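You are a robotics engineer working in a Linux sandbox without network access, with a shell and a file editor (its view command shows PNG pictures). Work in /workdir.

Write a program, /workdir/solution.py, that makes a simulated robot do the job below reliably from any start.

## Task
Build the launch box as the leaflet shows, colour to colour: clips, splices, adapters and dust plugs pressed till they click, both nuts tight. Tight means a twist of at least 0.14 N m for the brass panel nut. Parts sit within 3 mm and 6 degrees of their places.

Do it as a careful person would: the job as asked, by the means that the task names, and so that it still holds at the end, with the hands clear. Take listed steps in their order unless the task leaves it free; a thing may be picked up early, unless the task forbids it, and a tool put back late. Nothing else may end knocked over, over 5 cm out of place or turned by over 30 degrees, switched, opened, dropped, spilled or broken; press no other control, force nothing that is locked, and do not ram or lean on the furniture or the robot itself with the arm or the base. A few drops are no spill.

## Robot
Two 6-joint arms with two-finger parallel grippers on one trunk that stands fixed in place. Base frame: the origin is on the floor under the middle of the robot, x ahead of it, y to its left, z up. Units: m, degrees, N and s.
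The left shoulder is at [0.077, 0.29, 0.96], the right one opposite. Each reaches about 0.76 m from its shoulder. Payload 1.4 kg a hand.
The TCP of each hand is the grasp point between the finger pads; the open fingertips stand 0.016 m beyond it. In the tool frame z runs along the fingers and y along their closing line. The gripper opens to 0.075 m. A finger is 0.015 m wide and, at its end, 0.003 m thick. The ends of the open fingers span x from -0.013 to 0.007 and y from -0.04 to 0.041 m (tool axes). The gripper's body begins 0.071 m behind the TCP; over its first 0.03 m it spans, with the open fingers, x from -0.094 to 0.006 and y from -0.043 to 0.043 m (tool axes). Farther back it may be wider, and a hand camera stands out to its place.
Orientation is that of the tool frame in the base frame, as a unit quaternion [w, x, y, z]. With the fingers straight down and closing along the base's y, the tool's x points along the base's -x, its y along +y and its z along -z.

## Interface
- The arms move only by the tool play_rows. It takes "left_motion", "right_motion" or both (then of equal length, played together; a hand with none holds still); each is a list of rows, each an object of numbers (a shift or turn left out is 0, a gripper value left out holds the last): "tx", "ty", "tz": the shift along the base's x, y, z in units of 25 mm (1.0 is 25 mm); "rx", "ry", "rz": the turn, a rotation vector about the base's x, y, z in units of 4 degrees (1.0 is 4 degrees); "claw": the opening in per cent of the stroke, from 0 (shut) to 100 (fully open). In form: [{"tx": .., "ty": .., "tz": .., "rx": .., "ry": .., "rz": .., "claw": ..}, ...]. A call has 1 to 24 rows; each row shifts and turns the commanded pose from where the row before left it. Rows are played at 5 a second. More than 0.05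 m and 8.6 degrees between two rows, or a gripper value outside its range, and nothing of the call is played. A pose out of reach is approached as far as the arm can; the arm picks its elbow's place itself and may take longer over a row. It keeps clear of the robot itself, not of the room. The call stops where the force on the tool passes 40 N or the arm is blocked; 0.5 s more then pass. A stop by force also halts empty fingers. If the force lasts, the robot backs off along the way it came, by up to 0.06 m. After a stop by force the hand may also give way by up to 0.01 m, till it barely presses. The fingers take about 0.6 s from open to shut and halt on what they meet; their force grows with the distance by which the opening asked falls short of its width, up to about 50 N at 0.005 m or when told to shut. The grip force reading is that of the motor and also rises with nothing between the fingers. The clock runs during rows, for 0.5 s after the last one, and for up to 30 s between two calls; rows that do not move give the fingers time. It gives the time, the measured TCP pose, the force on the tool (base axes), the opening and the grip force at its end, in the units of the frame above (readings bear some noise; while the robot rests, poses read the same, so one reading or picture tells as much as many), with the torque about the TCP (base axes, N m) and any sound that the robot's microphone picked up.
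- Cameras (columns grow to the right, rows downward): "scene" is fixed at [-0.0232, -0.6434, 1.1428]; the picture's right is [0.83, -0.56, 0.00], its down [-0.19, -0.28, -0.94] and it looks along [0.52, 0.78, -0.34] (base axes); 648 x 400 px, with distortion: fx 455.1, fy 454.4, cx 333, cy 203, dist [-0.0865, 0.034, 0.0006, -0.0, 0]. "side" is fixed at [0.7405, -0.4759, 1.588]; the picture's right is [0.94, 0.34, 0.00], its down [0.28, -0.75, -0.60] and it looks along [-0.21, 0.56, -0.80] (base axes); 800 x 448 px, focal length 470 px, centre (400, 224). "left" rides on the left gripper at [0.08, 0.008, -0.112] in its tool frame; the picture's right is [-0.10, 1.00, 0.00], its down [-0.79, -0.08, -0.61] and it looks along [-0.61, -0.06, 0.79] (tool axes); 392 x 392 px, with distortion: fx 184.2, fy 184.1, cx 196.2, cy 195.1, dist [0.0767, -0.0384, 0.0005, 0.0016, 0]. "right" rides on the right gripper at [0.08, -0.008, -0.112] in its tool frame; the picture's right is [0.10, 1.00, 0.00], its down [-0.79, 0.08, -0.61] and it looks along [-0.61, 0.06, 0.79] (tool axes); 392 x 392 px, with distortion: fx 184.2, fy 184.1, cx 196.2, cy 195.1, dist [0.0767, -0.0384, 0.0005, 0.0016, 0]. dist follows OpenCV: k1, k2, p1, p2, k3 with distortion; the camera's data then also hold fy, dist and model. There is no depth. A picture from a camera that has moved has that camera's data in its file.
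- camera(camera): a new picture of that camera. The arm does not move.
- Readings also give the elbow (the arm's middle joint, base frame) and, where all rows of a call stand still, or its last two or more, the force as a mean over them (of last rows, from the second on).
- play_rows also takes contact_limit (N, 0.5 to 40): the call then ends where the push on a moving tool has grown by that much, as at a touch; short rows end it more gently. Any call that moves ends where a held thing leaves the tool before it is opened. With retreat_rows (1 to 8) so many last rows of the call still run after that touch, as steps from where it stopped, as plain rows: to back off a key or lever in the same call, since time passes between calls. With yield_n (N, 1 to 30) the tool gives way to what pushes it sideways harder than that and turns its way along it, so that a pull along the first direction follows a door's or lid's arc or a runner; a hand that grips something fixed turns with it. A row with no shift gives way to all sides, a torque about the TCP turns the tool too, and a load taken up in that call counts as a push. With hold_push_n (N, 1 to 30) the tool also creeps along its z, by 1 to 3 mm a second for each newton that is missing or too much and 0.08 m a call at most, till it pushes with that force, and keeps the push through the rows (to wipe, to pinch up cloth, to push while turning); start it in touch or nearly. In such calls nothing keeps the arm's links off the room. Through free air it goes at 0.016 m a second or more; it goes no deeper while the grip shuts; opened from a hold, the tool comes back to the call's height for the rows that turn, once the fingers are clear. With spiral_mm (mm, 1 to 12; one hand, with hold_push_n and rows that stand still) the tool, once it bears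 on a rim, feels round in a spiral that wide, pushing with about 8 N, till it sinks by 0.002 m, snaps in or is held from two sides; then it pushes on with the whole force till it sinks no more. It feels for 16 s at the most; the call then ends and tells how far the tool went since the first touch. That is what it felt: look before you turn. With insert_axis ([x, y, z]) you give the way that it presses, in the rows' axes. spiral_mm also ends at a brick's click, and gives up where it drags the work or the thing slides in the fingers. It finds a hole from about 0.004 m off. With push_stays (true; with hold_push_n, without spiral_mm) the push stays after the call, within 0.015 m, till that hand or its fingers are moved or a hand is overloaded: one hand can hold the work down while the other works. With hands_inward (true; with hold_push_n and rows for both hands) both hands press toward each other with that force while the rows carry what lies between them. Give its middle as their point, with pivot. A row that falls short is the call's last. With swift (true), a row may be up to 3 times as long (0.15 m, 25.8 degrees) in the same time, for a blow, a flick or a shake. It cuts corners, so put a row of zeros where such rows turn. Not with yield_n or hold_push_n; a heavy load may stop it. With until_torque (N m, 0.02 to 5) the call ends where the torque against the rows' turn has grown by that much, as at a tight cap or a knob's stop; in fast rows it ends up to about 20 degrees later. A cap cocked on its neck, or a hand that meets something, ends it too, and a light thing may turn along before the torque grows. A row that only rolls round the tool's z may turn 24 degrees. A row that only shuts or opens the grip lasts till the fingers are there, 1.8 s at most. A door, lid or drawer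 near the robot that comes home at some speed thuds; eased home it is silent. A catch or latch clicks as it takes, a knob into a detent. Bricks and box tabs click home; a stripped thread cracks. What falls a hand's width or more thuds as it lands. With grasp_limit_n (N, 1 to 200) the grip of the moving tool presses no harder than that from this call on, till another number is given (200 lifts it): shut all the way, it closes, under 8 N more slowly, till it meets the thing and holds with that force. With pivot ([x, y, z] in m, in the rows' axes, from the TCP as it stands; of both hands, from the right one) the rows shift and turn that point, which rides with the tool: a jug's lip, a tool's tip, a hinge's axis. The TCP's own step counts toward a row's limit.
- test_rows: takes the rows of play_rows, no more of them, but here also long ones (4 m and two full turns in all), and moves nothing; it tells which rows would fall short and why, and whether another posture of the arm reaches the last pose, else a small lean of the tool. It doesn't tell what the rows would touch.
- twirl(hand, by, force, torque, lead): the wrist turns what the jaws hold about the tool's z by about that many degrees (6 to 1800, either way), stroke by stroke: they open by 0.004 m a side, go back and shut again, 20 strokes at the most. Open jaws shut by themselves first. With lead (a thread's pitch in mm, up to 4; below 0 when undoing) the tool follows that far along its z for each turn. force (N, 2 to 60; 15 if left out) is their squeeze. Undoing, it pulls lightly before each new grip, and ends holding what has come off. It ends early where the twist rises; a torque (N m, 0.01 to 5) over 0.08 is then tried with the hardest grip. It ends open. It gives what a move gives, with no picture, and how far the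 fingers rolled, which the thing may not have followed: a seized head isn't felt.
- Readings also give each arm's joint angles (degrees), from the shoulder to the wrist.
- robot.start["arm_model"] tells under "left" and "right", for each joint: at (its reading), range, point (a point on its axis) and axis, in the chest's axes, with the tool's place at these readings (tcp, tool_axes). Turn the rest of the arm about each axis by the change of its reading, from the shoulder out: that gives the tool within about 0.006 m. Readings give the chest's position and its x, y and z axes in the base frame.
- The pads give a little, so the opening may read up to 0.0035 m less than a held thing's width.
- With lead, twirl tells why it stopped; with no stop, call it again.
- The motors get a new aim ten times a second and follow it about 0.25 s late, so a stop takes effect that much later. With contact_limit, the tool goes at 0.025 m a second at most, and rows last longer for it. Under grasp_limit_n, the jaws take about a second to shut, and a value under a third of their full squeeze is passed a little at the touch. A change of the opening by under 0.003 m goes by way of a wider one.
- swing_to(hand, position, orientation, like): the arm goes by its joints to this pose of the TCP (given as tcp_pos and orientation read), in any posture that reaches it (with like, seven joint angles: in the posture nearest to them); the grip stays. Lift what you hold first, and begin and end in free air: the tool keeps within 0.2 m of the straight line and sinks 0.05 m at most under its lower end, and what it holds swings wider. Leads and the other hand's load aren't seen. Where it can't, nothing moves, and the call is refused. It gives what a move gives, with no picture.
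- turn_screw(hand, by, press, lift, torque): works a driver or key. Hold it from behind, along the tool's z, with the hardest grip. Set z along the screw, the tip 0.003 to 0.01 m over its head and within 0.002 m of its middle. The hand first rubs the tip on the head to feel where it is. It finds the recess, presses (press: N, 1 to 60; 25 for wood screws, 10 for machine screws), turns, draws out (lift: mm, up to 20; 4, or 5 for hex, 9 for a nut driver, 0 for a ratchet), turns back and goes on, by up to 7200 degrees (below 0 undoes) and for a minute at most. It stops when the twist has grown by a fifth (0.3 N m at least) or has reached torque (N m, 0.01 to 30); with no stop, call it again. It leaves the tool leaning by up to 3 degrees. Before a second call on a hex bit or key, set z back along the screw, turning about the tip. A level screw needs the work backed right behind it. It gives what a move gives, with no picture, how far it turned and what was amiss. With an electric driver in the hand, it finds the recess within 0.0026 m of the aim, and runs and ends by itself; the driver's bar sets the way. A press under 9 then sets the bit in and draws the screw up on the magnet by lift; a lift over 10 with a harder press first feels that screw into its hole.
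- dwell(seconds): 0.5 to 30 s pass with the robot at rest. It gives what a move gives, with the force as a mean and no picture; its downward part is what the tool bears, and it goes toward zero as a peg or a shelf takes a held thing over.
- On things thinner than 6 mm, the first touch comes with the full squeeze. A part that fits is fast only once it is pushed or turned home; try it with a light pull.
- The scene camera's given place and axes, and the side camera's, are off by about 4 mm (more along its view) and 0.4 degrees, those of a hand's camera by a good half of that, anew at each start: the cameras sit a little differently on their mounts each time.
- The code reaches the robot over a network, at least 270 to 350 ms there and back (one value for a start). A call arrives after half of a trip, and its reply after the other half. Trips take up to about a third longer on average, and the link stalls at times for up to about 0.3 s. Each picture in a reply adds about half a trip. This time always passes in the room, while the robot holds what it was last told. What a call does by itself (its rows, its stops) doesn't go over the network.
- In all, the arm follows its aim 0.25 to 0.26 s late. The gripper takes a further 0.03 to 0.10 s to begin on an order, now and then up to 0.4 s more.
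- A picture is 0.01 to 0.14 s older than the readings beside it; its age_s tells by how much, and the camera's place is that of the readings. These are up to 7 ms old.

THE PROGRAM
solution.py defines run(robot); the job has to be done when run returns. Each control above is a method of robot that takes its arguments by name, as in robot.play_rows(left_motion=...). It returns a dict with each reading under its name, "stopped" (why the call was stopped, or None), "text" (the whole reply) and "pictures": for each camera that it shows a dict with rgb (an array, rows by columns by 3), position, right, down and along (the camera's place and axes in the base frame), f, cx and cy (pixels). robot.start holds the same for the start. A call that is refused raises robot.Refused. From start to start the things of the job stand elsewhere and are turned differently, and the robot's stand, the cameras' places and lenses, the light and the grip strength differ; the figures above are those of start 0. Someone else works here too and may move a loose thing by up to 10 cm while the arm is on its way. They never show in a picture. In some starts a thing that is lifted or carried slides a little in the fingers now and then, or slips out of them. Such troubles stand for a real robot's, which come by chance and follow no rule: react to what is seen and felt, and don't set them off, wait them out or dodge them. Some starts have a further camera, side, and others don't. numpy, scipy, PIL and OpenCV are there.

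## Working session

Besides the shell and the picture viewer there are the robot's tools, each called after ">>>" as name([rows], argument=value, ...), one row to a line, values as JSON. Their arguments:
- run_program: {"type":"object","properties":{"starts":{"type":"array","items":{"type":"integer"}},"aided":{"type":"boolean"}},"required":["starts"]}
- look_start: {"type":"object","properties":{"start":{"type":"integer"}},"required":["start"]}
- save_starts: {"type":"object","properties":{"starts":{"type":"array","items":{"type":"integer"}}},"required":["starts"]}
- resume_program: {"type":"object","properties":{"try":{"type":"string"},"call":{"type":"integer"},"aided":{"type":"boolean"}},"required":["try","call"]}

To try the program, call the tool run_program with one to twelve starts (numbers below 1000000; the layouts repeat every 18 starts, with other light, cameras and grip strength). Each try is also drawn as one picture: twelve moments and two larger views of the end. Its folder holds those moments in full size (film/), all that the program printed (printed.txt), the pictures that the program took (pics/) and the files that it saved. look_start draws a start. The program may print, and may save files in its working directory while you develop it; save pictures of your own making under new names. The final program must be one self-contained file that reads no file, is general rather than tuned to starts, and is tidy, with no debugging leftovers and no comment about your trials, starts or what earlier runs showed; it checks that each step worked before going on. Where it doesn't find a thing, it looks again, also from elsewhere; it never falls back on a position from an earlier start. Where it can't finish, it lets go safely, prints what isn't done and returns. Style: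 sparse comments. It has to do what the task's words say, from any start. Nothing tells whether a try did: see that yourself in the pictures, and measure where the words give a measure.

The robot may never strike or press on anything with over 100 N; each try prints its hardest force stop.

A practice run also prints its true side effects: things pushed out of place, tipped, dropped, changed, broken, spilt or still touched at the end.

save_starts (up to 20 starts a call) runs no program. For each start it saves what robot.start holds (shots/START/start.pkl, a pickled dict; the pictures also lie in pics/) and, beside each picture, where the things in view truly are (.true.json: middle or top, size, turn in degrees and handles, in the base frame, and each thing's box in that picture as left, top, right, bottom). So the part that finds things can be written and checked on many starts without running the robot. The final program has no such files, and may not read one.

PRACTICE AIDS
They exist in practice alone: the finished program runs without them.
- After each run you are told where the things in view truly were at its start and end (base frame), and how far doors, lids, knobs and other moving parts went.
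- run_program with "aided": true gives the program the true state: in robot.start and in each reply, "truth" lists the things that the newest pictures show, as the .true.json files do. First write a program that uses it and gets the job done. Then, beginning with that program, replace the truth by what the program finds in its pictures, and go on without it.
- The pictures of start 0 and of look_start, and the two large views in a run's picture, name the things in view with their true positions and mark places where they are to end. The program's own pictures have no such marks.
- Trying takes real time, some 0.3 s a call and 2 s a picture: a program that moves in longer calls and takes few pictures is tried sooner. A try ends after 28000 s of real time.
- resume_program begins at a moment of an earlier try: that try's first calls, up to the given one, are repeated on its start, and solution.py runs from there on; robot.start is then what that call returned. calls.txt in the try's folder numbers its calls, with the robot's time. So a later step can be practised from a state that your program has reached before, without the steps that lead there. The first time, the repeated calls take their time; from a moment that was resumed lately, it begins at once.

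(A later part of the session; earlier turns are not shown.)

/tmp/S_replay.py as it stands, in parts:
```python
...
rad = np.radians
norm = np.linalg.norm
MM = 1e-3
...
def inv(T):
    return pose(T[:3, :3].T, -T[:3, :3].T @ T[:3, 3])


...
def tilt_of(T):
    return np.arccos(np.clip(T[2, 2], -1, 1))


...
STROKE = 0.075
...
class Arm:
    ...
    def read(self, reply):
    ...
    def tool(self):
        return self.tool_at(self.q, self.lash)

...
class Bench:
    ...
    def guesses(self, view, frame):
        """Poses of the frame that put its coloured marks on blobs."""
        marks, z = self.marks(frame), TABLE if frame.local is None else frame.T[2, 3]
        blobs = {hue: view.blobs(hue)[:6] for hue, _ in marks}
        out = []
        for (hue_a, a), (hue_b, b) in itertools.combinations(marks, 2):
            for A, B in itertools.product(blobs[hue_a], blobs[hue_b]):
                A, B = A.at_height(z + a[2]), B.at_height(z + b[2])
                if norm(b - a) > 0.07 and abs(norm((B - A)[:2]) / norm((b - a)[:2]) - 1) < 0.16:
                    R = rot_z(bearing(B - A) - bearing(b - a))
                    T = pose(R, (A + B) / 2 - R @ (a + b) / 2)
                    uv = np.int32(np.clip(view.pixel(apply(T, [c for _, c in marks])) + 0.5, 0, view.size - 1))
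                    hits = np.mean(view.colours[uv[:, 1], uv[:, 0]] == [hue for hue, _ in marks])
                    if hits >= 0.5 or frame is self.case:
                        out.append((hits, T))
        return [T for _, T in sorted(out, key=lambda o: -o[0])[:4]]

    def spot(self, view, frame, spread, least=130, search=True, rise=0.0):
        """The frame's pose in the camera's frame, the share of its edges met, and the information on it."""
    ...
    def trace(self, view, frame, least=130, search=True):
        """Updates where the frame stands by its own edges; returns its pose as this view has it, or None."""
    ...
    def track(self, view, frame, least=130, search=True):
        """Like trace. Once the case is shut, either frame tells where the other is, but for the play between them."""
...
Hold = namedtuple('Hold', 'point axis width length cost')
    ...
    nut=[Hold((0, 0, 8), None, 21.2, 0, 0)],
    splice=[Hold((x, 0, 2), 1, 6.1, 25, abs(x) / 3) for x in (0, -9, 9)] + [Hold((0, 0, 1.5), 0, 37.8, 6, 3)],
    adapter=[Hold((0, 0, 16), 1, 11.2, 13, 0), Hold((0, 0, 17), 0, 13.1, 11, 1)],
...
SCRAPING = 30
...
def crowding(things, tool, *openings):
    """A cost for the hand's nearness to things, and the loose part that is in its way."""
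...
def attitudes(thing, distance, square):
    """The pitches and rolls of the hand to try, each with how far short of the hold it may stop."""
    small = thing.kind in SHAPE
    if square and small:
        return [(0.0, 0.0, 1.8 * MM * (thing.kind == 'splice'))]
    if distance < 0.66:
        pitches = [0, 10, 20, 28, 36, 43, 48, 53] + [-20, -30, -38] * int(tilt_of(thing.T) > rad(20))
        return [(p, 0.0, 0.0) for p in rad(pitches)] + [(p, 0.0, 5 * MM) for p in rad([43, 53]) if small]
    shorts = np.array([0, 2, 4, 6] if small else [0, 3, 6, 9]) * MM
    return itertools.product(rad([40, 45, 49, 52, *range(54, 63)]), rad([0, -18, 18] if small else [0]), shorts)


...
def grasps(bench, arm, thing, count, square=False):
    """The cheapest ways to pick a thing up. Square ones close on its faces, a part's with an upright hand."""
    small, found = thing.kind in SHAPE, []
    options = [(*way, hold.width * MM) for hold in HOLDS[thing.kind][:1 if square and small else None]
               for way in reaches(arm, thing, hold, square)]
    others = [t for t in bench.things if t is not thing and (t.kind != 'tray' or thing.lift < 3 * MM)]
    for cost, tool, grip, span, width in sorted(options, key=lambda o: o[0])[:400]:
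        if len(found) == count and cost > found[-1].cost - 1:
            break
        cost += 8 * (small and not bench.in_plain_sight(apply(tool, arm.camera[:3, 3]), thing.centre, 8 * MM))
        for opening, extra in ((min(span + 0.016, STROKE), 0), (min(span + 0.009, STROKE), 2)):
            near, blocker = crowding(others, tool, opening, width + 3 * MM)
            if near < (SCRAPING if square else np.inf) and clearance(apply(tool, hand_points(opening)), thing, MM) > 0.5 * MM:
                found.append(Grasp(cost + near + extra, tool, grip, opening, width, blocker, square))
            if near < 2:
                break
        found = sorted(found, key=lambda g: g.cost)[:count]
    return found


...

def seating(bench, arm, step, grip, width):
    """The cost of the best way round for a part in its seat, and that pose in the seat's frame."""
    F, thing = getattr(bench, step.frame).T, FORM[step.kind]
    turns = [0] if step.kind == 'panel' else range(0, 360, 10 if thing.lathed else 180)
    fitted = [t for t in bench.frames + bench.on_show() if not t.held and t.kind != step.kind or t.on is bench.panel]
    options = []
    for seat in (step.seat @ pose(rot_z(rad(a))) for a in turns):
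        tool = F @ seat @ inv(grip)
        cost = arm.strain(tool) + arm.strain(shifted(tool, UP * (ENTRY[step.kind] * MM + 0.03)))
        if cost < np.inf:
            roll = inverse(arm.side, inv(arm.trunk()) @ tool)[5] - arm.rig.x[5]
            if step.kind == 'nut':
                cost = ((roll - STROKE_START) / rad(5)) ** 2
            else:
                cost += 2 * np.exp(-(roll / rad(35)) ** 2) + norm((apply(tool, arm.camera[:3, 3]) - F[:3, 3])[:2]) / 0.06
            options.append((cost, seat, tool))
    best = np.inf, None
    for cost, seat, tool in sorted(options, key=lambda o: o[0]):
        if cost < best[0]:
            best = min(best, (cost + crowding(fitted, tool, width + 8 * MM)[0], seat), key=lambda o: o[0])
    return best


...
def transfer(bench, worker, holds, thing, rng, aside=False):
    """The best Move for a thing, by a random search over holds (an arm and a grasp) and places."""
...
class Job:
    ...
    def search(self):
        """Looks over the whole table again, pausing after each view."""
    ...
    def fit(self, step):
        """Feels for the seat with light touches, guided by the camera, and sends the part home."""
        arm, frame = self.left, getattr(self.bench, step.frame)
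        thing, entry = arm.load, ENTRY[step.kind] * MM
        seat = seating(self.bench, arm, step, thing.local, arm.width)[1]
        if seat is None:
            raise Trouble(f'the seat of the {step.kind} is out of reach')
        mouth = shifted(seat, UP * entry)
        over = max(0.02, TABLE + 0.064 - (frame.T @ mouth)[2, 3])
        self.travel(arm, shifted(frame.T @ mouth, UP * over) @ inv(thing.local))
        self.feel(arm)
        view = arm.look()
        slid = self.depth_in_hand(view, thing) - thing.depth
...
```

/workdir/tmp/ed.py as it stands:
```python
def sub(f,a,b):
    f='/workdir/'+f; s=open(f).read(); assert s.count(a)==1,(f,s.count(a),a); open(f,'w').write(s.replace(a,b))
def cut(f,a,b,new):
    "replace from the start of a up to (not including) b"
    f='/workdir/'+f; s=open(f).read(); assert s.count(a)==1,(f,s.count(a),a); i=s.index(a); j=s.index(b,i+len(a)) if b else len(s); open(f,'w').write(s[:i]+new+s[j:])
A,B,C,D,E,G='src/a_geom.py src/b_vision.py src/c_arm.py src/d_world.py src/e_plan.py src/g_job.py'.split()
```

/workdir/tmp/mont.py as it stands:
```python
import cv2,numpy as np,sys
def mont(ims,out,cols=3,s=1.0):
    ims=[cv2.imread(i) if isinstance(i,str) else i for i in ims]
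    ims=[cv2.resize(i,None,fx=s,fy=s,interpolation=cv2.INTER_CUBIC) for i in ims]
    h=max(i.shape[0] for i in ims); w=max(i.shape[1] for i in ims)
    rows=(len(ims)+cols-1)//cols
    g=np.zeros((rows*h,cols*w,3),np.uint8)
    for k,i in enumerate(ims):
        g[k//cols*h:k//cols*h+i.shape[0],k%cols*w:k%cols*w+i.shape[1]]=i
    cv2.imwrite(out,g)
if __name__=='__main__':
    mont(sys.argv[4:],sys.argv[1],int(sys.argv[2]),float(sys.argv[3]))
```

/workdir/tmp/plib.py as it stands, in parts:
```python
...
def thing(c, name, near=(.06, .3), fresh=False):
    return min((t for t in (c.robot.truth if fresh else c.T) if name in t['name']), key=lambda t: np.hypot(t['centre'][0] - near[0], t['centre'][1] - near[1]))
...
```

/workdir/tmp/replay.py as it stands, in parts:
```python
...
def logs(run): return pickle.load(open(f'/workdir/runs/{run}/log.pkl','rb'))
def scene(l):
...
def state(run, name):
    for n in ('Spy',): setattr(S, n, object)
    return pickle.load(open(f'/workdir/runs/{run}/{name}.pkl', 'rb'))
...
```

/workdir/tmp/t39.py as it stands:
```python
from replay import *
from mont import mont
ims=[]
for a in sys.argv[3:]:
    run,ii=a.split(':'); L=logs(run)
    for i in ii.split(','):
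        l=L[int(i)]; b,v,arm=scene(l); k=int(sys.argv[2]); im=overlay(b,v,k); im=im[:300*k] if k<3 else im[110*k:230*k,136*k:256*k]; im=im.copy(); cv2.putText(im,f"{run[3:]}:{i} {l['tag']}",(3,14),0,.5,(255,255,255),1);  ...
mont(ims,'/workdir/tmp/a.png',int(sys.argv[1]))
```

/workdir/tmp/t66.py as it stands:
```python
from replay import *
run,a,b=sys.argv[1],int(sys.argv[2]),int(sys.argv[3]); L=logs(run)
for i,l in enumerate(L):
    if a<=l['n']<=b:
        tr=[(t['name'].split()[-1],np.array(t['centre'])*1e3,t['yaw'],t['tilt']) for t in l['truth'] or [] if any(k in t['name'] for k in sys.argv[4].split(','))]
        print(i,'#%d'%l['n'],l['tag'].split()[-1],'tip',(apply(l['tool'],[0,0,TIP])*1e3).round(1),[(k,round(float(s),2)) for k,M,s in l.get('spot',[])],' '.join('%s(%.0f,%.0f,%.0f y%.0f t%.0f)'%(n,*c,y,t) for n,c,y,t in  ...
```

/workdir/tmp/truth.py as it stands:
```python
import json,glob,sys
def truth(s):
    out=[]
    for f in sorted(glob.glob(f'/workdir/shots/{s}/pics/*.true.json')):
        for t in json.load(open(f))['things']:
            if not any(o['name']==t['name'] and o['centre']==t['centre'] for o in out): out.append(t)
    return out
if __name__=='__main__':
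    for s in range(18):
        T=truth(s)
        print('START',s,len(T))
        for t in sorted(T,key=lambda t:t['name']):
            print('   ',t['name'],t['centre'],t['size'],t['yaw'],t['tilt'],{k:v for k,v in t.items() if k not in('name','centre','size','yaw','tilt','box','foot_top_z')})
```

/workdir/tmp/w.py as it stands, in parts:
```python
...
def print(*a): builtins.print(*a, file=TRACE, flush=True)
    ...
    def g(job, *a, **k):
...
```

```bash
cd /workdir; for r in 034 035 036; do for d in runs/${r}_*; do awk -v D=${d#runs/} '/-> width/{w=$0} /fit splice/{if(s)print s; sub(/.*grip/,"",w); s=D" "$NF" "w" :"; on=1; next} on&&/touch/{for(i=1;i<=NF;i++) if($i=="sunk") s=s" "$(i+1)} on&&/snap/{s=s" SNAP"} on&&/Trying again/{s=s" "substr($0,15,40); on=0} / do /{on=0} END{if(s)print s}' $d/trace.txt; done; done | sed 's/_start/:/' | cut -c1-150
```

```text
035:117 1  [ 0.65  0.03  2.13  0.   -0.55  0.  ] : 3.6 SNAP
035:117 2  [-1.13 -0.12  4.28 -0.    0.64 -0.  ] : SNAP 2.8
035:57 1  [-0.65 -0.14  2.26 -0.   -0.29 -0.  ] : 2.7 SNAP
035:57 2  [-0.35  0.34  2.2  -0.    0.11 -0.  ] : 2.7 5.2 2.9 5.6 5.3 5.4 2.7 6.7 5.3 4.4 5.6 5.7 6.3 6.7 the splice does not go in.
035:57 2  [ 2.12  0.08  2.26 -0.   -0.76  0.  ] : 3.9 SNAP
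035:60 1  [-1.13 -0.29  1.95 -0.    0.05  0.  ] : 5.5 SNAP 5.5 5.7 SNAP
035:60 2  [ 2.08  0.45  2.37 -0.    0.12 -0.  ] : 5.1 SNAP
035:61 1  [-1.89 -0.1   2.43 -0.    0.63 -0.  ] : 2.7 5.1 SNAP
035:61 2  [-2.78  0.02  2.5  -0.    0.96  0.  ] : 3.9 SNAP
035:67 1  [ 0.22  0.27  1.83 -0.   -0.36 -0.  ] : 5.3 SNAP
035:67 2  [-2.06  0.28  2.12 -0.   -0.04  0.  ] : 5.4 2.5 3.8 5.0 6.4 6.0 6.7 5.1 1.4 6.2 6.1 3.3 4.5 5.4 the splice does not go in.
035:67 2  [-2.49 -0.05  1.63 -0.    0.36 -0.  ] : 1.4 3.3 4.7 SNAP
035:69 1  [-0.29  0.17  2.07  0.    0.69 -0.  ] : SNAP 5.2
035:69 2  [ 0.63 -0.24  1.7  -0.   -0.03  0.  ] : SNAP 5.0
035:71 1  [-1.79  0.37  2.11  0.    1.12  0.  ] : SNAP 5.7
035:71 2  [-0.74  0.47  2.04 -0.    0.74 -0.  ] : SNAP 5.9
035:72 1  [-0.32  0.57  2.38 -0.   -0.67  0.  ] : -2.2 SNAP 2.4
035:72 2  [-0.61  0.72  2.09 -0.   -0.23  0.  ] : SNAP 3.6
035:73 1  [-1.24  0.32  1.74 -0.    0.52  0.  ] : 3.2 5.4 SNAP
035:73 2  [-3.28  0.27  2.21 -0.    0.36 -0.  ] : 3.9 SNAP
035:83 1  [ 2.45  0.05  2.09 -0.   -1.3  -0.  ] : 2.8 SNAP
035:83 2  [-1.22 -0.22  5.18 -0.    0.66 -0.  ] : SNAP 3.4
035:91 1  [-1.92  0.11  2.11 -0.    0.81 -0.  ] : 3.9 SNAP
035:91 2  [ 0.99  0.1   2.14 -0.   -0.62  0.  ] : 5.0 SNAP
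035:99 1  [-0.4   0.31  4.61 -0.   -0.44 -0.  ] : SNAP 2.8
035:99 2  [-1.34 -0.02  2.17 -0.    0.4  -0.  ] : 1.8 SNAP
036:101 1  [ 4.44  0.37  2.24 -0.   -1.29  0.  ] : the seat of the splice is out of reach.
036:101 1  [ 2.65  0.35  2.31 -0.   -1.    0.  ] : the seat of the splice is out of reach.
036:101 1  [-0.43 -0.35  2.08  0.    0.19  0.  ] : 4.9 SNAP
036:101 2  [-0.72 -0.38  2.21 -0.    0.49 -0.  ] : 5.3 SNAP
036:135 1  [ 1.32  0.38  2.08  0.   -0.47 -0.  ] : 4.3 SNAP
036:135 2  [-0.37 -0.43  2.07 -0.    0.56 -0.  ] : 4.0 SNAP
036:153 1  [ 0.97  0.34  2.24 -0.   -0.84 -0.  ] : 2.2 4.5 SNAP
036:153 2  [-0.76 -0.48  2.52 -0.    0.71  0.  ] : 5.0 SNAP
036:56 1  [-1.58  0.03  2.03 -0.    0.54 -0.  ] : the seat of the splice is out of reach.
036:56 1  [ 0.79  0.01  2.06 -0.   -0.57 -0.  ] : 1.0 SNAP
036:56 2  [ 1.79  0.07  2.04 -0.   -0.07  0.  ] : the seat of the splice is out of reach.
036:56 2  [-1.87 -0.02  2.14 -0.    0.62  0.  ] : the seat of the splice is out of reach.
036:56 2  [-1.13 -0.03  1.85 -0.    0.49 -0.  ] : 2.2 SNAP
036:58 1  [-0.39  0.13  2.19 -0.   -0.2  -0.  ] : 2.3 0.4 0.3 4.6 SNAP
036:58 2  [-0.3  -0.11  2.03 -0.   -0.54 -0.  ] : 5.0 SNAP
036:59 1  [-0.36  0.28  2.17 -0.   -0.48 -0.  ] : SNAP 6.0
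036:59 2  [ 0.89  0.48  4.47  0.   -1.1   0.  ] : SNAP 3.6
036:62 1  [-2.83 -0.04  1.72  0.    0.26  0.  ] : the seat of the splice is out of reach.
036:62 1  [ 1.78 -0.13  2.25 -0.   -0.88 -0.  ] : the seat of the splice is out of reach.
036:62 1  [ 2.57 -0.18  2.04  0.   -0.23 -0.  ] : the seat of the splice is out of reach.
036:62 1  [-3.82  0.06  2.12 -0.   -0.33 -0.  ] : the seat of the splice is out of reach.
036:62 1  [ 1.44 -0.11  2.17 -0.   -0.81 -0.  ] : 4.1 SNAP
036:62 2  [-1.43  0.15  2.51 -0.    0.19 -0.  ] : 4.8 SNAP
036:64 1  [-1.05  0.25  2.07 -0.   -0.3  -0.  ] : SNAP 5.7
036:64 2  [ 0.66  0.3   2.12 -0.   -0.78  0.  ] : 4.6 SNAP
036:66 1  [-1.51  0.09  2.06  0.    0.57  0.  ] : 0.0 SNAP 6.1
036:66 2  [ 2.    0.12  2.24 -0.   -0.62  0.  ] : the seat of the splice is out of reach.
036:66 2  [ 0.7   0.2   2.18 -0.   -0.42  0.  ] : SNAP 5.2
036:68 1  [-3.59 -0.09  2.5  -0.    0.7  -0.  ] : the seat of the splice is out of reach.
036:68 1  [-0.12 -0.03  2.15 -0.    0.65  0.  ] : SNAP 5.2
036:68 2  [-0.01  0.13  2.34 -0.   -0.81  0.  ] : 5.1 SNAP
036:79 1  [-1.67 -0.12  2.61 -0.    0.71 -0.  ] : the seat of the splice is out of reach.
036:79 1  [ 0.74 -0.11  2.19 -0.   -0.44 -0.  ] : 2.9 5.3 SNAP
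036:79 2  [-0.25 -0.07  2.25 -0.    0.28  0.  ] : 4.9 SNAP
036:88 1  [-3.24  0.02  4.62 -0.    1.17 -0.  ] : the seat of the splice is out of reach.
036:88 1  [ 0.43 -0.04  2.3  -0.   -0.91  0.  ] : 6.2
036:88 2  [ 1.63 -0.31  2.09 -0.   -0.09  0.  ] : the seat of the splice is out of reach.
036:88 2  [ 2.06 -0.13  2.08 -0.   -0.55 -0.  ] : the seat of the splice is out of reach.
036:88 2  [ 1.57 -0.09  2.37 -0.   -1.14 -0.  ] : the seat of the splice is out of reach.
036:88 2  [-2.44  0.21  2.33 -0.    0.58  0.  ] : the seat of the splice is out of reach.
036:88 2  [ 2.05 -0.15  2.25 -0.   -0.39  0.  ] : the seat of the splice is out of reach.
036:88 2  [-3.11  0.24  2.15 -0.    0.82  0.  ] : the seat of the splice is out of reach.
036:88 2  [ 1.17 -0.08  2.03 -0.   -0.71  0.  ] : 5.6 SNAP
```

```bash
cd /workdir/tmp; cat > t95.py <<'E'
from replay import *
import glob,re
for d in sorted(glob.glob('/workdir/runs/03[56]_*')):
    run=d.split('/')[-1]; L=logs(run); tr=open(d+'/trace.txt').read().split('\n')
    fits=[(int(re.search(r'#(\d+)',t).group(1)),k) for k,t in enumerate(tr) if ' fit splice' in t]
    for n,k in fits:
        l=[l for l in L if l['n']<=n and l['tag'].endswith('take')][-1]; i=[j for j,x in enumerate(L) if x is l][0]
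        m=next((x for x in L[i+1:i+3] if any(on=='held' for *_,on in x['things'])),None)
        T=[T for kk,h,T,on in m['things'] if on=='held'][0]; loc=inv(m['tool'])@T
        res=[]
        for t in tr[k+1:k+40]:
            if ' do ' in t: break
            if 'sunk' in t: res.append(re.search(r'sunk (\S+)',t).group(1))
            if 'snap' in t: res.append('SNAP')
            if 'Trying' in t: res.append(t[14:40])
        print(run,i,'mid',(loc[:3,3]*1e3).round(1),'tiltx %.1f'%np.degrees(np.arcsin(loc[0,2])),' '.join(res)[:70])
E
python3 t95.py
```

```text
035_start117 114 mid [-1.6  0.  15.4] tiltx 0.5 3.6 SNAP
035_start117 129 mid [-2.1  0.1 13.2] tiltx 0.6 SNAP 2.8
035_start57 123 mid [-0.4 -0.1 15.2] tiltx 0.3 2.7 SNAP
035_start57 139 mid [-1.3 -0.3 15.3] tiltx 0.1 2.7 5.2 2.9 5.6 5.3 5.4 2.7 6.7 5.3 4.4 5.6 5.7 6.3 6.7 the splice doe
035_start57 213 mid [-3.1  0.1 15.2] tiltx 0.8 3.9 SNAP
035_start60 140 mid [ 0.1 -0.3 15.5] tiltx -0.0 5.5 SNAP 5.5 5.7 SNAP
035_start60 161 mid [ 1.1 -0.5 15.1] tiltx 0.1 5.1 SNAP
035_start61 219 mid [-2.9  0.1 15.1] tiltx 0.6 2.7 5.1 SNAP
035_start61 237 mid [-3.8 -0.  15. ] tiltx 1.0 3.9 SNAP
035_start67 99 mid [-1.2  0.3 15.7] tiltx 0.4 5.3 SNAP
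035_start67 115 mid [ 1.1  0.3 15.4] tiltx 0.0 5.4 2.5 3.8 5.0 6.4 6.0 6.7 5.1 1.4 6.2 6.1 3.3 4.5 5.4 the splice doe
035_start67 186 mid [-3.5  0.  15.9] tiltx 0.4 1.4 3.3 4.7 SNAP
035_start69 217 mid [-1.3 -0.2 15.4] tiltx 0.7 SNAP 5.2
035_start69 232 mid [-1.6 -0.2 15.8] tiltx 0.0 SNAP 5.0
035_start71 115 mid [-2.8 -0.4 15.4] tiltx 1.1 SNAP 5.7
035_start71 130 mid [-1.7 -0.5 15.5] tiltx 0.7 SNAP 5.9
035_start72 101 mid [-0.7  0.6 15.1] tiltx 0.7 -2.2 SNAP 2.4
035_start72 122 mid [-0.4  0.7 15.4] tiltx 0.2 SNAP 3.6
035_start73 99 mid [-2.2 -0.3 15.8] tiltx 0.5 3.2 5.4 SNAP
035_start73 119 mid [-4.3 -0.3 15.3] tiltx 0.4 3.9 SNAP
035_start83 114 mid [-3.4  0.  15.4] tiltx 1.3 2.8 SNAP
035_start83 122 mid [-2.2  0.2 12.3] tiltx 0.7 SNAP 3.4
035_start91 99 mid [-2.9 -0.1 15.4] tiltx 0.8 3.9 SNAP
035_start91 114 mid [-2.   0.1 15.4] tiltx 0.6 5.0 SNAP
035_start99 123 mid [-0.6  0.3 12.9] tiltx 0.4 SNAP 2.8
035_start99 139 mid [-2.3  0.  15.3] tiltx 0.4 1.8 SNAP
036_start101 118 mid [-7.2  0.4 15.3] tiltx 1.3 the seat of the splice is 
036_start101 125 mid [-5.5  0.3 15.2] tiltx 1.0 the seat of the splice is 
036_start101 132 mid [-3.2  0.4 15.4] tiltx 0.2 4.9 SNAP
036_start101 142 mid [-3.5  0.4 15.3] tiltx 0.5 5.3 SNAP
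036_start135 117 mid [-4.1  0.4 15.4] tiltx 0.5 4.3 SNAP
036_start135 133 mid [-3.2  0.4 15.4] tiltx 0.6 4.0 SNAP
036_start153 116 mid [-3.8  0.3 15.3] tiltx 0.8 2.2 4.5 SNAP
036_start153 137 mid [-3.6  0.5 15. ] tiltx 0.7 5.0 SNAP
036_start56 102 mid [-4.4 -0.  15.5] tiltx 0.5 the seat of the splice is 
036_start56 109 mid [-3.6  0.  15.4] tiltx 0.6 1.0 SNAP
036_start56 125 mid [-4.6  0.1 15.5] tiltx 0.1 the seat of the splice is 
036_start56 132 mid [-4.7  0.  15.4] tiltx 0.6 the seat of the splice is 
036_start56 139 mid [-3.9  0.  15.6] tiltx 0.5 2.2 SNAP
036_start58 115 mid [-3.2 -0.1 15.3] tiltx -0.2 2.3 0.4 0.3 4.6 SNAP
036_start58 144 mid [-2.5 -0.1 15.5] tiltx 0.5 5.0 SNAP
036_start59 139 mid [-2.4  0.3 15.3] tiltx 0.5 SNAP 6.0
036_start59 153 mid [-3.7  0.5 13. ] tiltx 1.1 SNAP 3.6
036_start62 96 mid [-5.6  0.  15.8] tiltx 0.3 the seat of the splice is 
036_start62 103 mid [-4.6 -0.1 15.3] tiltx 0.9 the seat of the splice is 
036_start62 110 mid [-5.4 -0.2 15.5] tiltx 0.2 the seat of the splice is 
036_start62 142 mid [-6.6 -0.1 15.4] tiltx -0.3 the seat of the splice is 
036_start62 149 mid [-4.2 -0.1 15.3] tiltx 0.8 4.1 SNAP
036_start62 164 mid [-4.2 -0.1 15. ] tiltx 0.2 4.8 SNAP
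036_start64 101 mid [-1.8  0.2 15.4] tiltx 0.3 SNAP 5.7
036_start64 164 mid [-3.5  0.3 15.4] tiltx 0.8 4.6 SNAP
036_start66 110 mid [-4.3 -0.1 15.4] tiltx 0.6 0.0 SNAP 6.1
036_start66 131 mid [-4.8  0.1 15.3] tiltx 0.6 the seat of the splice is 
036_start66 138 mid [-3.5  0.2 15.3] tiltx 0.4 SNAP 5.2
036_start68 110 mid [-6.4  0.1 15. ] tiltx 0.7 the seat of the splice is 
036_start68 117 mid [-2.9  0.  15.3] tiltx 0.7 SNAP 5.2
036_start68 139 mid [-2.8  0.1 15.2] tiltx 0.8 5.1 SNAP
036_start79 123 mid [-4.5  0.1 14.9] tiltx 0.7 the seat of the splice is 
036_start79 130 mid [-3.5 -0.1 15.3] tiltx 0.4 2.9 5.3 SNAP
036_start79 150 mid [-3.1  0.1 15.2] tiltx 0.3 4.9 SNAP
036_start88 108 mid [-6.  -0.  12.9] tiltx 1.2 the seat of the splice is 
036_start88 115 mid [-3.2 -0.  15.2] tiltx 0.9 6.2
036_start88 140 mid [-4.4 -0.3 15.4] tiltx 0.1 the seat of the splice is 
036_start88 175 mid [-4.9 -0.1 15.4] tiltx 0.6 the seat of the splice is 
036_start88 182 mid [-4.4 -0.1 15.1] tiltx 1.1 the seat of the splice is 
036_start88 189 mid [-5.2 -0.2 15.2] tiltx 0.6 the seat of the splice is 
036_start88 223 mid [-4.9 -0.2 15.2] tiltx 0.4 the seat of the splice is 
036_start88 230 mid [-5.9 -0.2 15.3] tiltx 0.8 the seat of the splice is 
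036_start88 237 mid [-4.  -0.1 15.5] tiltx 0.7 5.6 SNAP
```

```bash
cd /workdir; grep -A16 "615 #434   take right" runs/036_start88/trace.txt | cut -c1-140; echo; sed -n '/#146   set_down/,+22p' runs/036_start153/trace.txt | cut -c1-170; sed -n '4,20p' runs/036_start153/trace.txt | cut -c1-140; echo; sed -n '4,45p' runs/036_start59/trace.txt | cut -c1-130; cd tmp; python3 t66.py 036_start88 434 456 "splice,case"; python3 t66.py 036_start68 292 312 "splice";  python3 t66.py 036_start79 258 275 "splice"; python3 t66.py 036_start59 154 172 "splice"
```

```text
  615 #434   take right splice/7(628,-175,0.0 y-70 t90) G(c5.2 p28 o55)
Trying again: the fingers have missed the splice.
  633 #448 do splice 2
  633 #448  bring_case 
  633 #448   locate case/None(450,427,0.0 y-71 t0)
            weak case 0.66 pic 125
  643 #452   shift case/None(2128,-248,0.0 y151 t0)
Trying again: no way to move the case.
  643 #452 do splice 2
  643 #452  bring_case 
  643 #452   locate case/None(2128,-248,0.0 y151 t0)
            weak case 0.07 pic 126
            weak case 0.46 pic 127
            weak case 0.67 pic 128
            weak panel 0.34 pic 128
  654 #460  inspect splice/7(627,-176,2.9 y-71 t90)
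            -> True splice/7(652,-182,0.0 y148 t0)

  260 #146   set_down left 
Trying again: the place for the case is not free.
  ! 152 play_rows stopped in row 1 (left hand): the held thing left the tool; the commanded pose is now the measured one []
Trying again: the left arm stopped: stopped in row 1 (left hand): the held thing left the tool; the commanded pose is now the measured one.
  276 #157 bring_case 
  276 #157  locate case/None(453,307,0.0 y88 t0)
  293 #169 do yellow spool
  293 #169  inspect spool/3(514,470,7.5 y0 t0)
            -> True spool/3(514,471,0.0 y-2 t0)
  300 #173  take left spool/3(514,471,0.0 y-2 t0) G(c6.6 p0 o72)
            -> width 54.3 grip [-0.83 -0.89  0.15 -0.41  0.32  0.2 ]
  320 #189  fit yellow spool
         touch 1 aim [0. 0.] at [ 2.25 -0.81] out [-0.66  0.75] rot [ 0.41  0.23 -0.14] sunk 6.1 F [-3.8  0.7  1.1] J6 46
  337 #200 do orange spool
  337 #200  inspect spool/2(413,473,8.8 y0 t0)
            -> True spool/2(414,475,0.0 y-0 t0)
  343 #204  take left spool/2(414,475,0.0 y-0 t0) G(c4.4 p0 o72)
            -> width 54.3 grip [-0.59 -0.31  0.35  0.34 -0.03 -0.3 ]
  358 #216  fit orange spool
         touch 1 aim [0. 0.] at [1.19 0.32] out [-0.58  0.81] rot [-0.81 -0.25 -0.75] sunk 5.7 F [-4.4 -0.5  1.2] J6 52
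  390 #241 do clip on the yellow spool
  390 #241  inspect clip/1(639,340,2.9 y0 t0)
            -> True clip/1(640,340,0.0 y3 t0)
  151 #83 bring_case 
  151 #83  locate case/None(555,173,0.0 y-91 t0)
  166 #87  shift case/None(555,172,0.0 y-91 t0)
  166 #87   clear place/None(442,307,0.0 y89 t0) case/None(555,172,0.0 y-91 t0)
  166 #87    inspect plug/5(402,267,-0.4 y0 t0)
              -> True plug/5(403,266,0.0 y62 t0)
  174 #91    shift plug/5(403,266,0.0 y62 t0)
  174 #91     take left plug/5(403,266,0.0 y62 t0) G(c0.1 p0 o22)
               -> width 5.0 grip [-0.6   0.21 -0.4   0.    0.7   0.  ]
  193 #102     set_down left 
  208 #111    inspect splice/7(455,232,0.0 y78 t0)
              -> True splice/7(454,232,0.0 y78 t0)
  213 #115    shift splice/7(454,232,0.0 y78 t0)
  213 #115     take left splice/7(454,232,0.0 y78 t0) G(c0.9 p20 o22)
               -> width 5.3 grip [ 2.42  0.34  2.45 -0.    0.2   0.  ]
  229 #125     set_down left 
  243 #133   take left case/None(555,172,0.0 y-91 t0) G(c0.3 p10 o19)

  136 #80 bring_case 
  136 #80  locate case/None(554,122,0.0 y-88 t0)
            weak case 0.66 pic 38
  151 #84  shift case/None(553,121,0.0 y-88 t0)
  151 #84   clear place/None(471,372,0.0 y-63 t0) case/None(553,121,0.0 y-88 t0)
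  151 #84    locate panel/None(575,375,0.0 y-137 t0)
  157 #86    shift panel/None(574,374,0.0 y-138 t0)
  157 #86     clear place/None(429,-153,0.0 y88 t0) panel/None(574,374,0.0 y-138 t0)
  157 #86      inspect adapter/4(478,-38,0.9 y0 t0)
                -> True adapter/4(478,-39,0.0 y17 t0)
  168 #90      shift adapter/4(478,-39,0.0 y17 t0)
  168 #90       take left adapter/4(478,-39,0.0 y17 t0) G(c1.1 p20 o27)
                 -> width 10.5 grip [-0.22  1.2  -4.22 -0.   -0.12 -0.  ]
  189 #105       set_down left 
  208 #115      inspect adapter/3(471,-80,0.0 y160 t0)
                -> True adapter/3(472,-80,0.0 y160 t0)
  218 #120      shift adapter/3(472,-80,0.0 y160 t0)
  218 #120       take left adapter/3(472,-80,0.0 y160 t0) G(c1.0 p28 o27)
                 -> width 10.5 grip [-0.88 -0.41 -1.   -0.    0.43 -0.  ]
  240 #138       set_down left 
  256 #149      inspect splice/7(503,-149,-0.8 y0 t0)
                -> True splice/7(503,-149,0.0 y96 t0)
  267 #154      shift splice/7(503,-149,0.0 y96 t0)
  267 #154       take left splice/7(503,-149,0.0 y96 t0) G(c8.8 p43 o55)
Trying again: the fingers have missed the splice.
  300 #173 bring_case 
  300 #173  locate case/None(553,121,0.0 y-88 t0)
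  304 #175  shift case/None(555,122,0.0 y-88 t0)
  304 #175   clear place/None(476,376,0.0 y-69 t0) case/None(555,122,0.0 y-88 t0)
  304 #175    locate panel/None(574,374,0.0 y-138 t0)
  311 #177    shift panel/None(575,374,0.0 y-138 t0)
Trying again: no way to move the panel.
  311 #177 bring_case 
  311 #177  locate case/None(555,122,0.0 y-88 t0)
  315 #179  shift case/None(555,124,0.0 y-88 t0)
  315 #179   clear place/None(456,355,0.0 y-82 t0) case/None(555,124,0.0 y-88 t0)
  315 #179    inspect clip/1(411,273,0.0 y0 t0)
              -> True clip/1(412,273,0.0 y-0 t0)
  325 #183    shift clip/1(412,273,0.0 y-0 t0)
  325 #183     take left clip/1(412,273,0.0 y-0 t0) G(c0.3 p10 o40)
               -> width 22.7 grip [-0.56  0.74 -1.38  0.29  0.36 -0.25]
  340 #193     set_down left 
121 #434 look_at tip [ 648.2 -165.   822.4] [] case(453,430,769 y-70 t0) splice(407,452,760 y-70 t0) splice(635,-173,743 y109 t0)
122 #438 sight tip [ 633.2 -174.4  771.3] [] case(453,430,769 y-70 t0) splice(407,452,760 y-70 t0) splice(635,-173,743 y109 t0)
123 #441 sight tip [ 632.9 -175.5  749.5] [] case(453,430,769 y-70 t0) splice(407,452,760 y-70 t0) splice(635,-173,743 y109 t0)
124 #445 ti tip [ 629.9 -176.1  741.6] [] case(453,430,769 y-70 t0) splice(407,452,760 y-70 t0) splice(658,-179,744 y148 t0)
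125 #452 look_at tip [505.6 436.  904.6] [('case', 0.66)] case(453,430,769 y-70 t0) splice(407,452,760 y-70 t0) splice(658,-179,744 y148 t0)
126 #454 look_at tip [570.3 396.4 912.7] [('case', 0.07), ('panel', 0.87)] case(453,430,769 y-70 t0) splice(407,452,760 y-70 t0) splice(658,-179,744 y148 t0)
127 #456 look_at tip [492.3 292.8 887.6] [('case', 0.46), ('panel', 0.9)] case(453,430,769 y-70 t0) splice(407,452,760 y-70 t0) splice(658,-179,744 y148 t0)
93 #292 look_at tip [652.6 116.5 841. ] [] splice(520,-18,749 y-98 t0) splice(688,28,743 y44 t0)
94 #296 sight tip [696.3  24.8 772. ] [] splice(520,-18,749 y-98 t0) splice(688,28,743 y44 t0)
95 #301 sight tip [695.8  25.1 749. ] [] splice(520,-18,749 y-98 t0) splice(688,28,743 y44 t0)
96 #306 ti tip [696.   23.3 744.5] [] splice(520,-18,749 y-98 t0) splice(713,21,744 y-20 t0)
97 #311 look_at tip [449.9 204.3 866.3] [('case', 0.76)] splice(520,-18,749 y-98 t0) splice(713,21,744 y-20 t0)
86 #258 look_at tip [631.2 242.3 894.7] [] splice(665,222,756 y119 t0) splice(596,-39,743 y151 t0)
87 #260 sight tip [671.2 221.4 779. ] [] splice(665,222,756 y119 t0) splice(596,-39,743 y151 t0)
88 #267 sight tip [670.5 219.2 768. ] [] splice(665,222,756 y119 t0) splice(596,-39,743 y151 t0)
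53 #154 look_at tip [ 524.2 -180.   817.2] [] splice(492,-155,743 y-85 t0) splice(654,294,743 y-112 t0)
54 #160 sight tip [ 511.5 -149.8  783. ] [] splice(492,-155,743 y-85 t0) splice(654,294,743 y-112 t0)
55 #166 sight tip [ 510.8 -152.8  755. ] [] splice(492,-155,743 y-85 t0) splice(654,294,743 y-112 t0)
56 #170 ti tip [ 510.8 -151.1  743.4] [] splice(471,-152,743 y-22 t90) splice(654,294,743 y-112 t0)
```

```bash
cd /workdir/tmp; python3 t39.py 4 1 036_start88:120,121,123,124,125 036_start68:95,96 036_start59:55,56 036_start79:88,89 036_start153:53; python3 t66.py 036_start153 133 165 "case"; sed -n 144,158p ../runs/036_start153/calls.txt
```

```text
52 #135 sight tip [487.5 177.5 822.4] [('case', 0.87)] case(552,170,769 y-91 t0)
53 #137 sight tip [492.3 173.3 781.1] [('case', 0.91)] case(552,170,769 y-91 t0)
54 #145 take tip [489.7 172.5 770.7] [('case', 0.89)] case(553,170,769 y-91 t0)
55 #151 set_down tip [523.5 305.6 826.8] [] case(459,305,769 y88 t0)
56 #159 look_at tip [463.3 378.1 885. ] [('case', 0.8)] case(459,305,769 y88 t0)
57 #161 calibrate tip [469.1 303.4 907.5] [('case', 0.8), ('panel', 0.82)] case(459,305,769 y88 t0)
58 #163 calibrate tip [407.6 372.  871.2] [('case', 0.89), ('panel', 0.9)] case(459,305,769 y88 t0)
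59 #165 calibrate tip [442.  277.7 861.1] [('case', 0.87), ('panel', 0.0)] case(459,305,769 y88 t0)
144 257.2 s play_rows
145 257.6 s camera
146 259.5 s play_rows
147 265.2 s play_rows
148 266.5 s play_rows
149 266.8 s camera
150 268.4 s dwell
151 268.8 s camera
152 270.1 s play_rows
153 271.2 s swing_to
154 272.3 s play_rows
155 273.4 s swing_to
156 274.7 s play_rows
157 276.4 s play_rows
158 278.6 s play_rows
```

View /workdir/tmp/a.png

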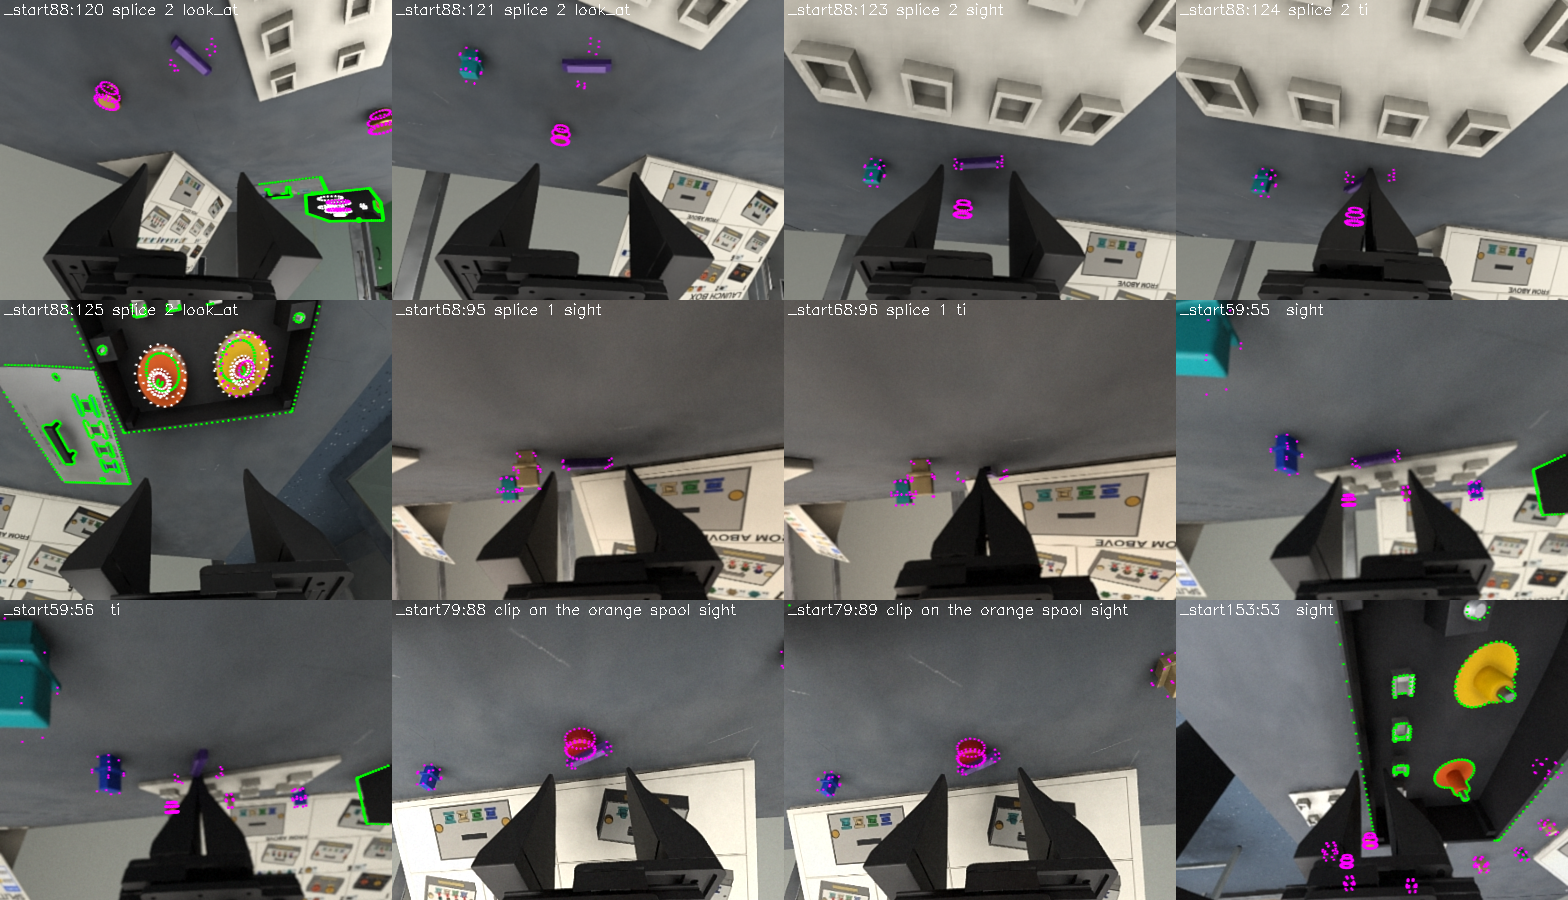

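```bash
cd /workdir/tmp; python3 - <<'E'
from ed import *
sub(E,"1.8 * MM * (thing.kind == 'splice')","0.8 * MM * (thing.kind == 'splice')")
sub(E,"Hold((0, 0, 1.5), 0, 37.8, 6, 3)","Hold((0, 0, 1.5), 0, 37.8, 6, 4.5)")
sub(E,"""        for opening, extra in ((min(span + 0.016, STROKE), 0), (min(span + 0.009, STROKE), 2)):
            near, blocker = crowding(others, tool, opening, width + 3 * MM)
""","""        # Fingers that shut farther than meant must not catch a neighbour.
        narrower = np.arange(3 * MM, width - 3 * MM, 0.012) if small and thing.grounded else []
        for opening, extra in ((min(span + 0.016, STROKE), 0), (min(span + 0.009, STROKE), 2)):
            near, blocker = crowding(others, tool, opening, width + 3 * MM, *narrower)
""")
sub(E,"def seating(bench, arm, step, grip, width):","def seating(bench, arm, step, grip, width, cramped=np.inf):")
sub(E,"""best = min(best, (cost + crowding(fitted, tool, width + 8 * MM)[0], seat), key=lambda o: o[0])""",
 """best = min(best, (cost + min(crowding(fitted, tool, width + 8 * MM)[0], cramped), seat), key=lambda o: o[0])""")
sub(G,"seating(self.bench, arm, step, thing.local, arm.width)[1]","seating(self.bench, arm, step, thing.local, arm.width, SCRAPING)[1]")
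sub(D,"""                    if hits >= 0.5 or frame is self.case:""","""                    if (hits >= 0.5 or frame is self.case) and norm((T - view.T)[:3, 3]) < 0.5:""")
E
cat > t96.py <<'E'
from replay import *
import time
for run,name in (('036_start64','tr_395'),('036_start64','st_336'),('036_start88','tr_445'),('036_start79','st_227')):
    try: job=state(run,name)
    except Exception as e: print(run,name,e); continue
    b=job.bench
    for p in b.loose:
        if p.kind=='splice':
            if not p.known and 'st_' in name: continue
            t=time.time(); holds=[(a,g) for a in (job.left,job.right) for g in grasps(b,a,p,40)]
            m=transfer(b,job.left,holds,p,job.rng); g=m.grasp
            print(run,name,(p.centre*1e3).round(),round(np.degrees(tilt_of(p.T))),m.arm.side,'cost %.1f open %.0f pitch %.0f'%(g.cost,g.opening*1e3,np.degrees(np.arccos(-g.tool[2,2]))),g.blocker and (g.blocker.kind,g.blocker.hue),'%.1fs'%(time.time()-t))
L=logs('036_start88'); b,v,arm=scene(L[125]); T=b.track(v,b.case); print(None if T is None else T[:3,3], b.spot(v,b.case,[5*MM,5*MM,1.5*MM,rad(.4),rad(.4),rad(2)])[1])
E
ls ../runs/036_start88 | grep tr_; python3 t96.py
```

```text
tr_375.pkl
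tr_445.pkl
tr_503.pkl
tr_587.pkl
tr_613.pkl
tr_641.pkl
tr_729.pkl
tr_761.pkl
036_start64 tr_395 [422. -57. 743.] 90 left cost 24.9 open 57 pitch 43 None 1.1s
036_start88 tr_445 [ 627. -176.  746.] 90 right cost 6.8 open 55 pitch 28 None 1.2s
036_start79 st_227 [Errno 2] No such file or directory: '/workdir/runs/036_start79/st_227.pkl'
[0.45 0.43 0.74] 0.825136612021858
```

```bash
cd /workdir; ./mk.sh tmp/dev.py tmp/w.py; export OMP_NUM_THREADS=1 OPENBLAS_NUM_THREADS=1; cd /tmp/fake6; timeout 560 python3 /workdir/tmp/fake.py 5 > /tmp/f6.txt 2>&1; tail -n 4 /tmp/f6.txt | cut -c1-200; grep -c "Trying" trace.txt; grep -E "take .* splice" trace.txt | cut -c1-120; cd /workdir; cat mk.sh
```

```text
2735 solution.py
  ! 1107 play_rows None ['heard: snap']
END t 1844 calls 1112 cpu 99 pics 332
troubles 0 last teal dust plug
FAKE 5 sim 1844 real 99 pics 332 fitted 17 tight [True, True] hits []
#!/bin/bash
# usage: mk.sh extra files...   (none: the final program, without the tracing hooks)
cd /workdir; python3 - "$@" <<'P'
import sys,glob,re
fs=sorted(glob.glob('src/[a-h]_*.py'))+sys.argv[1:]
s='\n\n\n'.join(open(f).read().strip('\n') for f in fs)+'\n'
if len(sys.argv)==1:
    s=re.sub(r' +self\.(touched|stroked)\(.*\n','',s)
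    s=re.sub(r'    def (touched|stroked)\(self, \*a\):\n        pass\n\n','',s)
    assert 'touched' not in s and 'stroked' not in s
open('solution.py','w').write(s)
P
python3 -m py_compile solution.py && wc -l solution.py
grep: trace.txt: No such file or directory
grep: trace.txt: No such file or directory
```

```bash
cd /workdir; ./mk.sh; rm -rf tmp/src_037; cp -r src tmp/src_037; cp solution.py tmp/final_037.py; head -30 solution.py; grep -nE "^\s*# [A-Za-z]" solution.py | cut -c1-160; grep -nE "open\(|pickle|truth|print\(" solution.py; awk 'length>135' solution.py | wc -l; python3 -m pyflakes solution.py 2>&1 | head
```

```text
2589 solution.py
"""Builds the launch box: spools, hub clips, splices, panel, nuts, adapters, dust plugs.

The arms calibrate themselves on the case, bring it within upright reach and then fit each part
with an upright hand, aimed by what the hand camera sees of both the part and its seat.
"""
import contextlib
import itertools
import re
from collections import namedtuple

import cv2
import numpy as np
from scipy.spatial import ConvexHull
from scipy.spatial.transform import Rotation

rad = np.radians
norm = np.linalg.norm
MM = 1e-3
UP = np.array([0.0, 0.0, 1.0])
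TABLE = 0.74
SIGN = {'left': -1, 'right': 1}


# ---------------------------------------------------------------- geometry

def rot_x(a):
    c, s = np.cos(a), np.sin(a)
    return np.array([[1, 0, 0], [0, c, -s], [0, s, c]])


251:# Slabs from the foot up; 'dark' and 'light' mark a hole's mouth and the splice's cap.
353:# Hue range in degrees and least saturation of each class; brass, beige and yellow share one.
673:# Along a finger in the tool's frame: z, the x of its flared edge, its thickness (mm).
722:        # Per joint: offset, flex under gravity, play under gravity; then the camera's mount and the arm's base.
1166:        # Pale parts beside a tray show as bumps in its outline.
1596:# How far above its seat a part first meets it, and how far off it may be then (mm).
1621:# Where the fingertips go (mm), the axis along which they close (None: any), width, length and a cost.
1726:        # Fingers that shut farther than meant must not catch a neighbour.
2383:            # The first joint has much backlash, so a turn of it is checked by another look.
1399:    def in_print(self, X):
1412:                    plausible = (self.from_edge(X) > -0.015 and X[0] < 0.8 and norm(X - eye) < 0.42 and not self.in_print(X)
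1425:                if self.in_print(part.centre) or part not in met and self.surely_gone(view, part, paint):
2567:                    print(f'Giving up: {trouble}.')
2569:                print(f'Trying again: {trouble}.')
2583:            print('Not done:', ', '.join(step.name for step in self.todo))
0
python3.13: No module named pyflakes
```

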